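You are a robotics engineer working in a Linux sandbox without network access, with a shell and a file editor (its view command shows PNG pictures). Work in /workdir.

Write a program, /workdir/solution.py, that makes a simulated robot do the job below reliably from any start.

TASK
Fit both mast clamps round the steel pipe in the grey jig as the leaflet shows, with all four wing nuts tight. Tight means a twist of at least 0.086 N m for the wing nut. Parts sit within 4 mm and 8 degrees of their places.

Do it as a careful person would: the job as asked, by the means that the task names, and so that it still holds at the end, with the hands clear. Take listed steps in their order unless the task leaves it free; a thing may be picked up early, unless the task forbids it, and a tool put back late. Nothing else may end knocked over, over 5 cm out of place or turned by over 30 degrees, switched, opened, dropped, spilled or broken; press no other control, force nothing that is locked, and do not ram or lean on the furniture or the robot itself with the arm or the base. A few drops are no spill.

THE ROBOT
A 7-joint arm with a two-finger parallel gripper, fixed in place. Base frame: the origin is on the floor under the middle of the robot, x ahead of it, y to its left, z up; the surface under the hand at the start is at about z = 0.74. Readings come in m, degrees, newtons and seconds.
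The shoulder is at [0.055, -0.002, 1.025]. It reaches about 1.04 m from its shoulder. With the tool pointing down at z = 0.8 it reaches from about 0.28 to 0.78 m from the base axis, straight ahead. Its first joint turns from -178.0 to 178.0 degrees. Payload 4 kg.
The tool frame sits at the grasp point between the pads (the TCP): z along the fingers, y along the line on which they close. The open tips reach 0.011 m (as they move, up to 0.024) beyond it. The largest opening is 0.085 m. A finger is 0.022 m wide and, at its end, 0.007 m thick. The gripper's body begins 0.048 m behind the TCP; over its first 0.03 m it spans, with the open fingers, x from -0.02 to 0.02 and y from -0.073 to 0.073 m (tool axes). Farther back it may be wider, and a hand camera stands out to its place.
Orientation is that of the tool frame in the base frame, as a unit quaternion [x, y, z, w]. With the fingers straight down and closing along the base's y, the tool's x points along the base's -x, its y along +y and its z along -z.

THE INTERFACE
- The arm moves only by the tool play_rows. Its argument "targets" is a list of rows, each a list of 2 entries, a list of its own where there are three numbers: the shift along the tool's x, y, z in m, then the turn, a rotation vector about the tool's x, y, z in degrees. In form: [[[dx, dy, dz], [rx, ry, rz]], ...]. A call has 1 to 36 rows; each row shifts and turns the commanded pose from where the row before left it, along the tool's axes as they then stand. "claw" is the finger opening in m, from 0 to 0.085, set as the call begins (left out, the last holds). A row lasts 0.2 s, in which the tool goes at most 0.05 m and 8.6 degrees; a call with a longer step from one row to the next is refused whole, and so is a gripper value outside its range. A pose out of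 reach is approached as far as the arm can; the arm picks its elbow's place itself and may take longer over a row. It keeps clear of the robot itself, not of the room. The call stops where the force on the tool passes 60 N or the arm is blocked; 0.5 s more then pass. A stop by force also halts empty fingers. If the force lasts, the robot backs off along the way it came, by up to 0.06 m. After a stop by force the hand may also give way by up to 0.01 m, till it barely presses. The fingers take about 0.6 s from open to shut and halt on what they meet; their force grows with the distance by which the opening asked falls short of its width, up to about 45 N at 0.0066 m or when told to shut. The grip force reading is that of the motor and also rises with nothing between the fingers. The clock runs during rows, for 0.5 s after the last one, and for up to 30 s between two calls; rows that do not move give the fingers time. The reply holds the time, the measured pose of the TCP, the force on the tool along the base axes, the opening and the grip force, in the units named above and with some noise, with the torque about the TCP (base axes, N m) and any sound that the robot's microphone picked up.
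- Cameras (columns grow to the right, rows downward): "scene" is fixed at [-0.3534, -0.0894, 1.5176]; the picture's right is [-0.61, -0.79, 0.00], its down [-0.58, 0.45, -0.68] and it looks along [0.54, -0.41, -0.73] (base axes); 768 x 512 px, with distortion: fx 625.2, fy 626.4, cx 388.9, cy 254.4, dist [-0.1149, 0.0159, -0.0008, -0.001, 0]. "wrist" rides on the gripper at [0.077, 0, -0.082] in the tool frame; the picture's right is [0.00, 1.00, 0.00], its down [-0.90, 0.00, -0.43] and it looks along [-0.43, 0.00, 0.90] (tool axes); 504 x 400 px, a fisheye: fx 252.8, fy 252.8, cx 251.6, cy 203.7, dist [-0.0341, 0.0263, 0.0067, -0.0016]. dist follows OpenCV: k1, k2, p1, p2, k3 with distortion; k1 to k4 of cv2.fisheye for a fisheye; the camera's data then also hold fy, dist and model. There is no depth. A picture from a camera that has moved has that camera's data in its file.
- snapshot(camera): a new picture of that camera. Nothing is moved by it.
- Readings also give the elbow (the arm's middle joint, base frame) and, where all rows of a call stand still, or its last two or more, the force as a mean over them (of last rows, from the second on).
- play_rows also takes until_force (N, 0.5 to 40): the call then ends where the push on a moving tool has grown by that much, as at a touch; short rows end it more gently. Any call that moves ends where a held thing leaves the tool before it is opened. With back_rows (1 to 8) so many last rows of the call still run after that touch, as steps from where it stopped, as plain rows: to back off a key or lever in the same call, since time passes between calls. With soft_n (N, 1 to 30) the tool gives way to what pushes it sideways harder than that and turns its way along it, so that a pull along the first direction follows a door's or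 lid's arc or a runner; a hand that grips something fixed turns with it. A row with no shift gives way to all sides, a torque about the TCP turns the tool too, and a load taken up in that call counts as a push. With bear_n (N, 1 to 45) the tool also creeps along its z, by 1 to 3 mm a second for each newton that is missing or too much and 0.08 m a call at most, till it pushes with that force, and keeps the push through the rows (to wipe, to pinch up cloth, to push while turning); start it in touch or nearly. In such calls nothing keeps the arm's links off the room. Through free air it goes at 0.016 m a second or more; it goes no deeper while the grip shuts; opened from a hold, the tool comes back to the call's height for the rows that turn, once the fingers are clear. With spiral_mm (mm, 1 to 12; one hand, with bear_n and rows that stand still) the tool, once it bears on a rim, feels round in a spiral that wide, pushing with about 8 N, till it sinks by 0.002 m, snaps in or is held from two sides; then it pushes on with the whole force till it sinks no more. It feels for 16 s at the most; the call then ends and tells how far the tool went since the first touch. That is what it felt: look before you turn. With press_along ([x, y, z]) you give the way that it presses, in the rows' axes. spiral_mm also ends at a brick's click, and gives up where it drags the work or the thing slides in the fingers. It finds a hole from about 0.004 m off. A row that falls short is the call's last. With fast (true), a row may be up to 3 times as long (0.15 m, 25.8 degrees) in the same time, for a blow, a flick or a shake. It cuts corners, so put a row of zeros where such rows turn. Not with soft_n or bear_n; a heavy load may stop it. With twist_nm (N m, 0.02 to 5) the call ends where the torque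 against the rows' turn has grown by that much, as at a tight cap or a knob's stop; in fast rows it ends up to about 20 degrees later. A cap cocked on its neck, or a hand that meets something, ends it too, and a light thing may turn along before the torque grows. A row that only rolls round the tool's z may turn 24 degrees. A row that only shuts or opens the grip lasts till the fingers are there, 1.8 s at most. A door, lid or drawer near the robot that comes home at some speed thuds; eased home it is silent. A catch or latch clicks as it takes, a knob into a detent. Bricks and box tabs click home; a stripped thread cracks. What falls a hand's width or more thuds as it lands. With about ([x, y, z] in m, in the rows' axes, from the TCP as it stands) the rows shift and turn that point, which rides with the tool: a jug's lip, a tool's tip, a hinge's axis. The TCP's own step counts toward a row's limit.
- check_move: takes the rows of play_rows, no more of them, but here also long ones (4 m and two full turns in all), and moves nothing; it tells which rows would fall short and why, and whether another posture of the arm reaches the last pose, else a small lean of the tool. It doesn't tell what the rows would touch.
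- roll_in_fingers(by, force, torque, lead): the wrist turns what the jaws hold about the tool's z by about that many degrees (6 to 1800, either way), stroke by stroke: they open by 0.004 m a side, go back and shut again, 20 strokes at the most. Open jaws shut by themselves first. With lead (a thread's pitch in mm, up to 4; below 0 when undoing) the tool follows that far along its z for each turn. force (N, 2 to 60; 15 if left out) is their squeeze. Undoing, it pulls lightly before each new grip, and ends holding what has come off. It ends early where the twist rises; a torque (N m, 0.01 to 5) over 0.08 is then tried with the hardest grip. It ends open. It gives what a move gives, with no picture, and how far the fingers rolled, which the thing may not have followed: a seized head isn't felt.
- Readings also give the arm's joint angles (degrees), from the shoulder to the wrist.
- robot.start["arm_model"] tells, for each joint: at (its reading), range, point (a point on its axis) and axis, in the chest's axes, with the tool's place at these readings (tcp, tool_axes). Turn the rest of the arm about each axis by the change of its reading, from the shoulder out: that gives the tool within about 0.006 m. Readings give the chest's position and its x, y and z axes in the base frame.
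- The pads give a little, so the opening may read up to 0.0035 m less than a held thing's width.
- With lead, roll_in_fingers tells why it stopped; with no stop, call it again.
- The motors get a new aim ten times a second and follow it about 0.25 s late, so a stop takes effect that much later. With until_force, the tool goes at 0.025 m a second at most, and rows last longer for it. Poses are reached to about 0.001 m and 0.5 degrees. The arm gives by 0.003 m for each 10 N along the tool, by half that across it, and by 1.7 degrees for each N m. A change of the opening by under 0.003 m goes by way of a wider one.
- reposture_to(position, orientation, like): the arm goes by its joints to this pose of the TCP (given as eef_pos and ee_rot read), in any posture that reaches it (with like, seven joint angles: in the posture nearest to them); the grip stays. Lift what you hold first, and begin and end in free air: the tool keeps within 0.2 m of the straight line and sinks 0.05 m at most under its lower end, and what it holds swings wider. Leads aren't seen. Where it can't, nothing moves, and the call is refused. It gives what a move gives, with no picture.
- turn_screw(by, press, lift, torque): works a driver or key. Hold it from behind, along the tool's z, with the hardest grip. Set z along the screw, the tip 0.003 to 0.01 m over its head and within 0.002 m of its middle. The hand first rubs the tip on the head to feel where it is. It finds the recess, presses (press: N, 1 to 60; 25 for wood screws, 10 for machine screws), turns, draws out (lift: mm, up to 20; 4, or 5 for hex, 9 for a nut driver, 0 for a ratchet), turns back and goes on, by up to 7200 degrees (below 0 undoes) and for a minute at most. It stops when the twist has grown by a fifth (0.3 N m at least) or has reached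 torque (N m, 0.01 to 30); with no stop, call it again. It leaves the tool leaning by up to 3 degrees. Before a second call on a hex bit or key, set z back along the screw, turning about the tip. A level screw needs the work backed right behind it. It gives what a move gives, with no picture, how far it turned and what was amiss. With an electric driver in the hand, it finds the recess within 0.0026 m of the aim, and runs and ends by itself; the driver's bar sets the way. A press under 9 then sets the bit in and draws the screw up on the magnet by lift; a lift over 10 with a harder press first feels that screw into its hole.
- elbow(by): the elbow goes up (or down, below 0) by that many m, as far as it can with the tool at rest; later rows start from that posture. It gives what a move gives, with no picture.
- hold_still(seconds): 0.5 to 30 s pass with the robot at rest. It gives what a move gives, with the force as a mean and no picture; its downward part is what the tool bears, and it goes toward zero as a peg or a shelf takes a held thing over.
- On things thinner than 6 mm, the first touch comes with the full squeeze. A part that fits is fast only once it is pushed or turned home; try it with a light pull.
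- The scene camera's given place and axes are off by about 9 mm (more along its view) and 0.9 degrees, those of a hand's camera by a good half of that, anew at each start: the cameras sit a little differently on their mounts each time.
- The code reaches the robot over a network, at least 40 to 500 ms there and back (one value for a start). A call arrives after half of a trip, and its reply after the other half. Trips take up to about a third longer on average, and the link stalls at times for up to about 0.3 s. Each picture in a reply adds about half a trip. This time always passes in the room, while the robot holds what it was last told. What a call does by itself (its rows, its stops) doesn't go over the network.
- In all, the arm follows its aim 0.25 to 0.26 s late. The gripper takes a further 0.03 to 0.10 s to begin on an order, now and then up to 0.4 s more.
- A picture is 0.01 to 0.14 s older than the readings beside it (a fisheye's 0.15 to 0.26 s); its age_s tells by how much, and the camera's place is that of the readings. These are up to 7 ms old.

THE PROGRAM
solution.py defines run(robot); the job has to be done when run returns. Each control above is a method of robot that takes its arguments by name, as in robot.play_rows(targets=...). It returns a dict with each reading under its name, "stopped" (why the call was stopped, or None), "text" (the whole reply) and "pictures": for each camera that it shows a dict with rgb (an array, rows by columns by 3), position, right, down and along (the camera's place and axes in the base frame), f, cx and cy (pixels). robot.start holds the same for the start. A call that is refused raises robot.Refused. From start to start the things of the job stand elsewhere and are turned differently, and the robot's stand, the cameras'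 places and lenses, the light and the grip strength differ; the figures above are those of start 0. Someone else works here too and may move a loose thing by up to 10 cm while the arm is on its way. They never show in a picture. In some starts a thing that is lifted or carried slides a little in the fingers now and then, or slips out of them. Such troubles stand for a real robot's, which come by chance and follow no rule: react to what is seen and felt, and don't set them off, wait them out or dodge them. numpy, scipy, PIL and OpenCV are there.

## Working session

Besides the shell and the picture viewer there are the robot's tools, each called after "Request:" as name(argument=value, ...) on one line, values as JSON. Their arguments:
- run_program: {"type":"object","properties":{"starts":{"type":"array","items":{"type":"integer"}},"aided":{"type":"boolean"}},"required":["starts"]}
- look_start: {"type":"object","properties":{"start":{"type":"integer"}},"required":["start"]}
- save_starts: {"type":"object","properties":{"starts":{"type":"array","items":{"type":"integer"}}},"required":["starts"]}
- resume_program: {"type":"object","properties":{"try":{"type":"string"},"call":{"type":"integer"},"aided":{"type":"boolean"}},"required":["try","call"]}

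Start 0 reads:
time_s: 0.0
eef_pos: [0.2611, -0.4215, 1.0282]
ee_rot: [0.001, 1.0, 0.0, 0.0]
ft_force: [0.5, -0.1, 0.4]
torque: [0.0, 0.03, -0.01]
opening: 0.0851
finger_force: 0.0
joint angles: [-64.2, 22.6, 0.6, 81.3, -0.3, 76.1, -115.2]
elbow: [0.125, -0.1458, 1.4135]
chest position: [0.0001, -0.0002, 1.0248]
chest axes: [[1.0, -0.0002, 0.0], [0.0002, 1.0, 0.0], [0.0, 0.0, 1.0]]
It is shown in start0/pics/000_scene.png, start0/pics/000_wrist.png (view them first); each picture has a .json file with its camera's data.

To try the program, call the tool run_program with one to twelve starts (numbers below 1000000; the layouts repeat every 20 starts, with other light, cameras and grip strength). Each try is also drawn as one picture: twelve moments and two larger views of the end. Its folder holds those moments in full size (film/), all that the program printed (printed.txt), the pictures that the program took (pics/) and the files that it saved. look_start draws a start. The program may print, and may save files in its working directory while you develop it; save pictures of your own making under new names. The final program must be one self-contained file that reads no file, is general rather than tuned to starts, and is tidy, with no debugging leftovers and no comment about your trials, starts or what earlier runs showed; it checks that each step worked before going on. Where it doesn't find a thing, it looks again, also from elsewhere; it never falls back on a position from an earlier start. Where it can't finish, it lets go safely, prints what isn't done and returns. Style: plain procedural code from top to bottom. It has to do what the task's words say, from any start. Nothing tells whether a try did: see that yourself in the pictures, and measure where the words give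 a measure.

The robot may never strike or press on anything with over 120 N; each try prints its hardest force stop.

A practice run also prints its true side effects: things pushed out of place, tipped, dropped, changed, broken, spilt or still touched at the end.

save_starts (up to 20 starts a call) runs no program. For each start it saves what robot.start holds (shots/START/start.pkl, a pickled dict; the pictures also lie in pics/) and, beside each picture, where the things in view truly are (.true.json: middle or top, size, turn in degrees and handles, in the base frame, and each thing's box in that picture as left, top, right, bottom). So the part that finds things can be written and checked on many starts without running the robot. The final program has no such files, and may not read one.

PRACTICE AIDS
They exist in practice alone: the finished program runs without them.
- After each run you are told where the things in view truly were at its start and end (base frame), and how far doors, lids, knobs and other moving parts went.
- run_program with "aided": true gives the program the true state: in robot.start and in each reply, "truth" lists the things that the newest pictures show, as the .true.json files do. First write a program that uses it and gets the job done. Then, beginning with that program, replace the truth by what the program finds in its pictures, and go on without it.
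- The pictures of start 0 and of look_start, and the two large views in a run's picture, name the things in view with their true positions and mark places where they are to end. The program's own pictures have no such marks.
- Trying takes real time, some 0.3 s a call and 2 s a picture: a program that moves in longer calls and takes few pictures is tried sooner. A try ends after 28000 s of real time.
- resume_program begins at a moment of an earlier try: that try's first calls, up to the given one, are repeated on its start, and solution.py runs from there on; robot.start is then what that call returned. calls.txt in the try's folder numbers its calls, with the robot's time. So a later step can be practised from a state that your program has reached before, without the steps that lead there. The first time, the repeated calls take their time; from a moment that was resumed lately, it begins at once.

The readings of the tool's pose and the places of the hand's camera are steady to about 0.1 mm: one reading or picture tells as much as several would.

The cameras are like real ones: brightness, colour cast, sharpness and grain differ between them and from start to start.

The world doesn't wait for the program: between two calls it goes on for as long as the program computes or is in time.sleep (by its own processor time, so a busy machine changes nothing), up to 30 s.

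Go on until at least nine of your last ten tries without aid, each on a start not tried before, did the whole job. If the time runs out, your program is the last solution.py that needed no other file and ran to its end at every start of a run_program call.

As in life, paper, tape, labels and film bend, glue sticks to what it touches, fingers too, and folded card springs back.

```bash
cd /workdir; ls -laR . | head -50; cat start0/pics/*.json; nproc; python3 -V
```

```text
.:
total 16
drwxr-xr-x  4 agent agent 4096 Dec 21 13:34 .
drwxr-xr-x 22 root  root  4096 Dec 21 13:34 ..
drwxr-xr-x  2 agent agent 4096 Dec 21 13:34 pics
drwxr-xr-x  3 agent agent 4096 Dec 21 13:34 start0

./pics:
total 8
drwxr-xr-x 2 agent agent 4096 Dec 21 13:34 .
drwxr-xr-x 4 agent agent 4096 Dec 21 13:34 ..

./start0:
total 12
drwxr-xr-x 3 agent agent 4096 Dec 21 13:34 .
drwxr-xr-x 4 agent agent 4096 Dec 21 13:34 ..
drwxr-xr-x 2 agent agent 4096 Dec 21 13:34 pics

./start0/pics:
total 800
drwxr-xr-x 2 agent agent   4096 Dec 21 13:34 .
drwxr-xr-x 3 agent agent   4096 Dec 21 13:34 ..
-rw-r--r-- 1 agent agent    277 Jan  1  1970 000_scene.json
-rw-r--r-- 1 agent agent 529034 Jan  1  1970 000_scene.png
-rw-r--r-- 1 agent agent    272 Jan  1  1970 000_wrist.json
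-rw-r--r-- 1 agent agent 266676 Jan  1  1970 000_wrist.png
{"position": [-0.3534, -0.0894, 1.5176], "right": [-0.6082, -0.7938, 0.0], "down": [-0.5818, 0.4458, -0.6803], "along": [0.54, -0.4137, -0.733], "f": 625.2, "cx": 388.9, "cy": 254.4, "fy": 626.4, "dist": [-0.1149, 0.0159, -0.0008, -0.001, 0], "model": "radial", "age_s": 0.105}{"position": [0.185, -0.4203, 1.1098], "right": [0.0028, 1.0, 0.0007], "down": [0.9025, -0.0028, 0.4307], "along": [0.4307, -0.0005, -0.9025], "f": 252.8, "cx": 251.6, "cy": 203.7, "fy": 252.8, "dist": [-0.0341, 0.0263, 0.0067, -0.0016], "model": "fisheye", "age_s": 0.16}2
Python 3.13.15
```

View /workdir/start0/pics/000_scene.png

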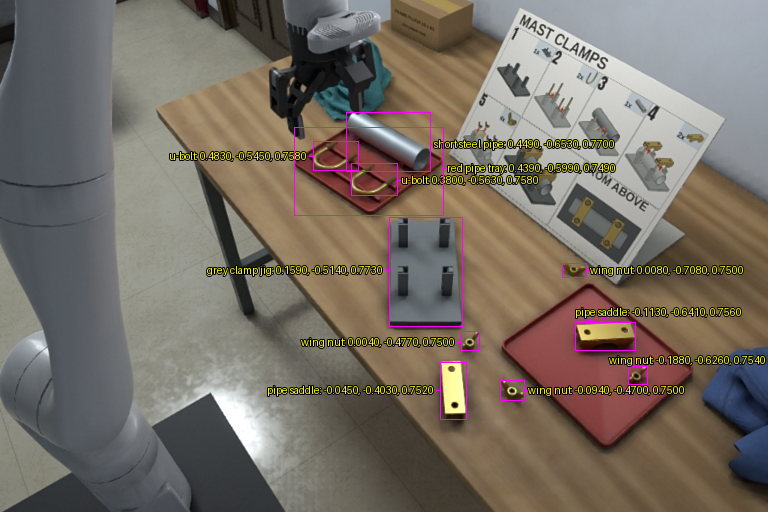

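View /workdir/start0/pics/000_wrist.png

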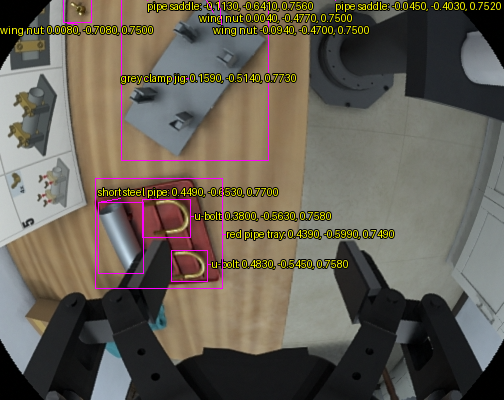

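Request:
save_starts(starts=[0,1,2,3,4,5,6,7,8,9,10,11,12,13,14,15,16,17,18,19])

```text
shots/0: start.pkl, pics/000_scene.true.json, pics/000_wrist.true.json
shots/1: start.pkl, pics/000_scene.true.json, pics/000_wrist.true.json
shots/2: start.pkl, pics/000_scene.true.json, pics/000_wrist.true.json
shots/3: start.pkl, pics/000_scene.true.json, pics/000_wrist.true.json
shots/4: start.pkl, pics/000_scene.true.json, pics/000_wrist.true.json
shots/5: start.pkl, pics/000_scene.true.json, pics/000_wrist.true.json
shots/6: start.pkl, pics/000_scene.true.json, pics/000_wrist.true.json
shots/7: start.pkl, pics/000_scene.true.json, pics/000_wrist.true.json
shots/8: start.pkl, pics/000_scene.true.json, pics/000_wrist.true.json
shots/9: start.pkl, pics/000_scene.true.json, pics/000_wrist.true.json
shots/10: start.pkl, pics/000_scene.true.json, pics/000_wrist.true.json
shots/11: start.pkl, pics/000_scene.true.json, pics/000_wrist.true.json
shots/12: start.pkl, pics/000_scene.true.json, pics/000_wrist.true.json
shots/13: start.pkl, pics/000_scene.true.json, pics/000_wrist.true.json
shots/14: start.pkl, pics/000_scene.true.json, pics/000_wrist.true.json
shots/15: start.pkl, pics/000_scene.true.json, pics/000_wrist.true.json
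shots/16: start.pkl, pics/000_scene.true.json, pics/000_wrist.true.json
shots/17: start.pkl, pics/000_scene.true.json, pics/000_wrist.true.json
shots/18: start.pkl, pics/000_scene.true.json, pics/000_wrist.true.json
shots/19: start.pkl, pics/000_scene.true.json, pics/000_wrist.true.json
```

```bash
cd /workdir; ls -R shots | head -40; cat shots/0/pics/*.true.json; pip list 2>/dev/null; free -g
```

```text
shots:
0
1
10
11
12
13
14
15
16
17
18
19
2
3
4
5
6
7
8
9

shots/0:
pics
start.pkl

shots/0/pics:
000_scene.json
000_scene.png
000_scene.true.json
000_wrist.json
000_wrist.png
000_wrist.true.json

shots/1:
pics
start.pkl

shots/1/pics:
000_scene.json
{"time_s": 0.0, "things": [{"name": "grey clamp jig", "centre": [0.159, -0.514, 0.773], "size": [0.22, 0.11, 0.066], "yaw": 143.0, "tilt": 0, "foot_top_z": [0.74, 0.806], "box": [389, 217, 462, 326]}, {"name": "short steel pipe", "centre": [0.449, -0.653, 0.77], "size": [0.18, 0.048, 0.048], "yaw": -170.0, "tilt": 8, "foot_top_z": [0.743, 0.797], "box": [346, 112, 430, 171]}, {"name": "u-bolt", "centre": [0.483, -0.545, 0.758], "size": [0.008, 0.066, 0.077], "yaw": 100.0, "tilt": 90, "foot_top_z": [0.754, 0.762], "box": [313, 141, 358, 170]}, {"name": "pipe saddle", "centre": [-0.113, -0.641, 0.756], "size": [0.028, 0.082, 0.024], "yaw": -34.0, "tilt": 0, "foot_top_z": [0.744, 0.768], "box": [575, 322, 635, 350]}, {"name": "u-bolt", "centre": [0.38, -0.563, 0.758], "size": [0.008, 0.066, 0.077], "yaw": 100.0, "tilt": 90, "foot_top_z": [0.754, 0.762], "box": [351, 163, 397, 195]}, {"name": "pipe saddle", "centre": [-0.045, -0.403, 0.752], "size": [0.028, 0.082, 0.024], "yaw": 54.0, "tilt": 0, "foot_top_z": [0.74, 0.764], "box": [440, 362, 466, 419]}, {"name": "wing nut", "centre": [0.004, -0.477, 0.75], "size": [0.038, 0.016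, 0.019], "yaw": 99.0, "tilt": 0, "foot_top_z": [0.74, 0.759], "box": [461, 331, 479, 350]}, {"name": "wing nut", "centre": [-0.094, -0.47, 0.75], "size": [0.038, 0.016, 0.019], "yaw": 13.0, "tilt": 0, "foot_top_z": [0.74, 0.759], "box": [500, 380, 524, 400]}, {"name": "wing nut", "centre": [0.008, -0.708, 0.75], "size": [0.038, 0.016, 0.019], "yaw": -143.0, "tilt": 0, "foot_top_z": [0.74, 0.759], "box": [562, 263, 586, 277]}, {"name": "wing nut", "centre": [-0.188, -0.626, 0.754], "size": [0.038, 0.016, 0.019], "yaw": -93.0, "tilt": 0, "foot_top_z": [0.744, 0.763], "box": [628, 366, 647, 384]}, {"name": "red pipe tray", "centre": [0.439, -0.599, 0.749], "size": [0.215, 0.205, 0.018], "yaw": -170.0, "tilt": 0, "foot_top_z": [0.74, 0.758], "box": [294, 127, 443, 215]}]}{"time_s": 0.0, "things": [{"name": "grey clamp jig", "centre": [0.159, -0.514, 0.773], "size": [0.22, 0.11, 0.066], "yaw": 143.0, "tilt": 0, "foot_top_z": [0.74, 0.806], "box": [121, -2, 268, 160]}, {"name": "short steel pipe", "centre": [0.449, -0.653, 0.77], "size": [0.18, 0.048, 0.048], "yaw": -170.0, "tilt": 8, "foot_top_z": [0.743, 0.797], "box": [98, 202, 143, 273]}, {"name": "u-bolt", "centre": [0.483, -0.545, 0.758], "size": [0.008, 0.066, 0.077], "yaw": 100.0, "tilt": 90, "foot_top_z": [0.754, 0.762], "box": [171, 250, 207, 281]}, {"name": "pipe saddle", "centre": [-0.113, -0.641, 0.756], "size": [0.028, 0.082, 0.024], "yaw": -34.0, "tilt": 0, "foot_top_z": [0.744, 0.768], "box": [88, -73, 143, -39]}, {"name": "u-bolt", "centre": [0.38, -0.563, 0.758], "size": [0.008, 0.066, 0.077], "yaw": 100.0, "tilt": 90, "foot_top_z": [0.754, 0.762], "box": [142, 199, 190, 237]}, {"name": "pipe saddle", "centre": [-0.045, -0.403, 0.752], "size": [0.028, 0.082, 0.024], "yaw": 54.0, "tilt": 0, "foot_top_z": [0.74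, 0.764], "box": [242, -75, 299, -24]}, {"name": "wing nut", "centre": [0.004, -0.477, 0.75], "size": [0.038, 0.016, 0.019], "yaw": 99.0, "tilt": 0, "foot_top_z": [0.74, 0.759], "box": [199, -27, 228, -13]}, {"name": "wing nut", "centre": [-0.094, -0.47, 0.75], "size": [0.038, 0.016, 0.019], "yaw": 13.0, "tilt": 0, "foot_top_z": [0.74, 0.759], "box": [213, -85, 229, -64]}, {"name": "wing nut", "centre": [0.008, -0.708, 0.75], "size": [0.038, 0.016, 0.019], "yaw": -143.0, "tilt": 0, "foot_top_z": [0.74, 0.759], "box": [63, -6, 91, 22]}, {"name": "wing nut", "centre": [-0.188, -0.626, 0.754], "size": [0.038, 0.016, 0.019], "yaw": -93.0, "tilt": 0, "foot_top_z": [0.744, 0.763]}, {"name": "red pipe tray", "centre": [0.439, -0.599, 0.749], "size": [0.215, 0.205, 0.018], "yaw": -170.0, "tilt": 0, "foot_top_z": [0.74, 0.758], "box": [95, 178, 222, 288]}]}               total        used        free      shared  buff/cache   available
Mem:               3           0           3           0           0           3
Swap:              0           0           0
```

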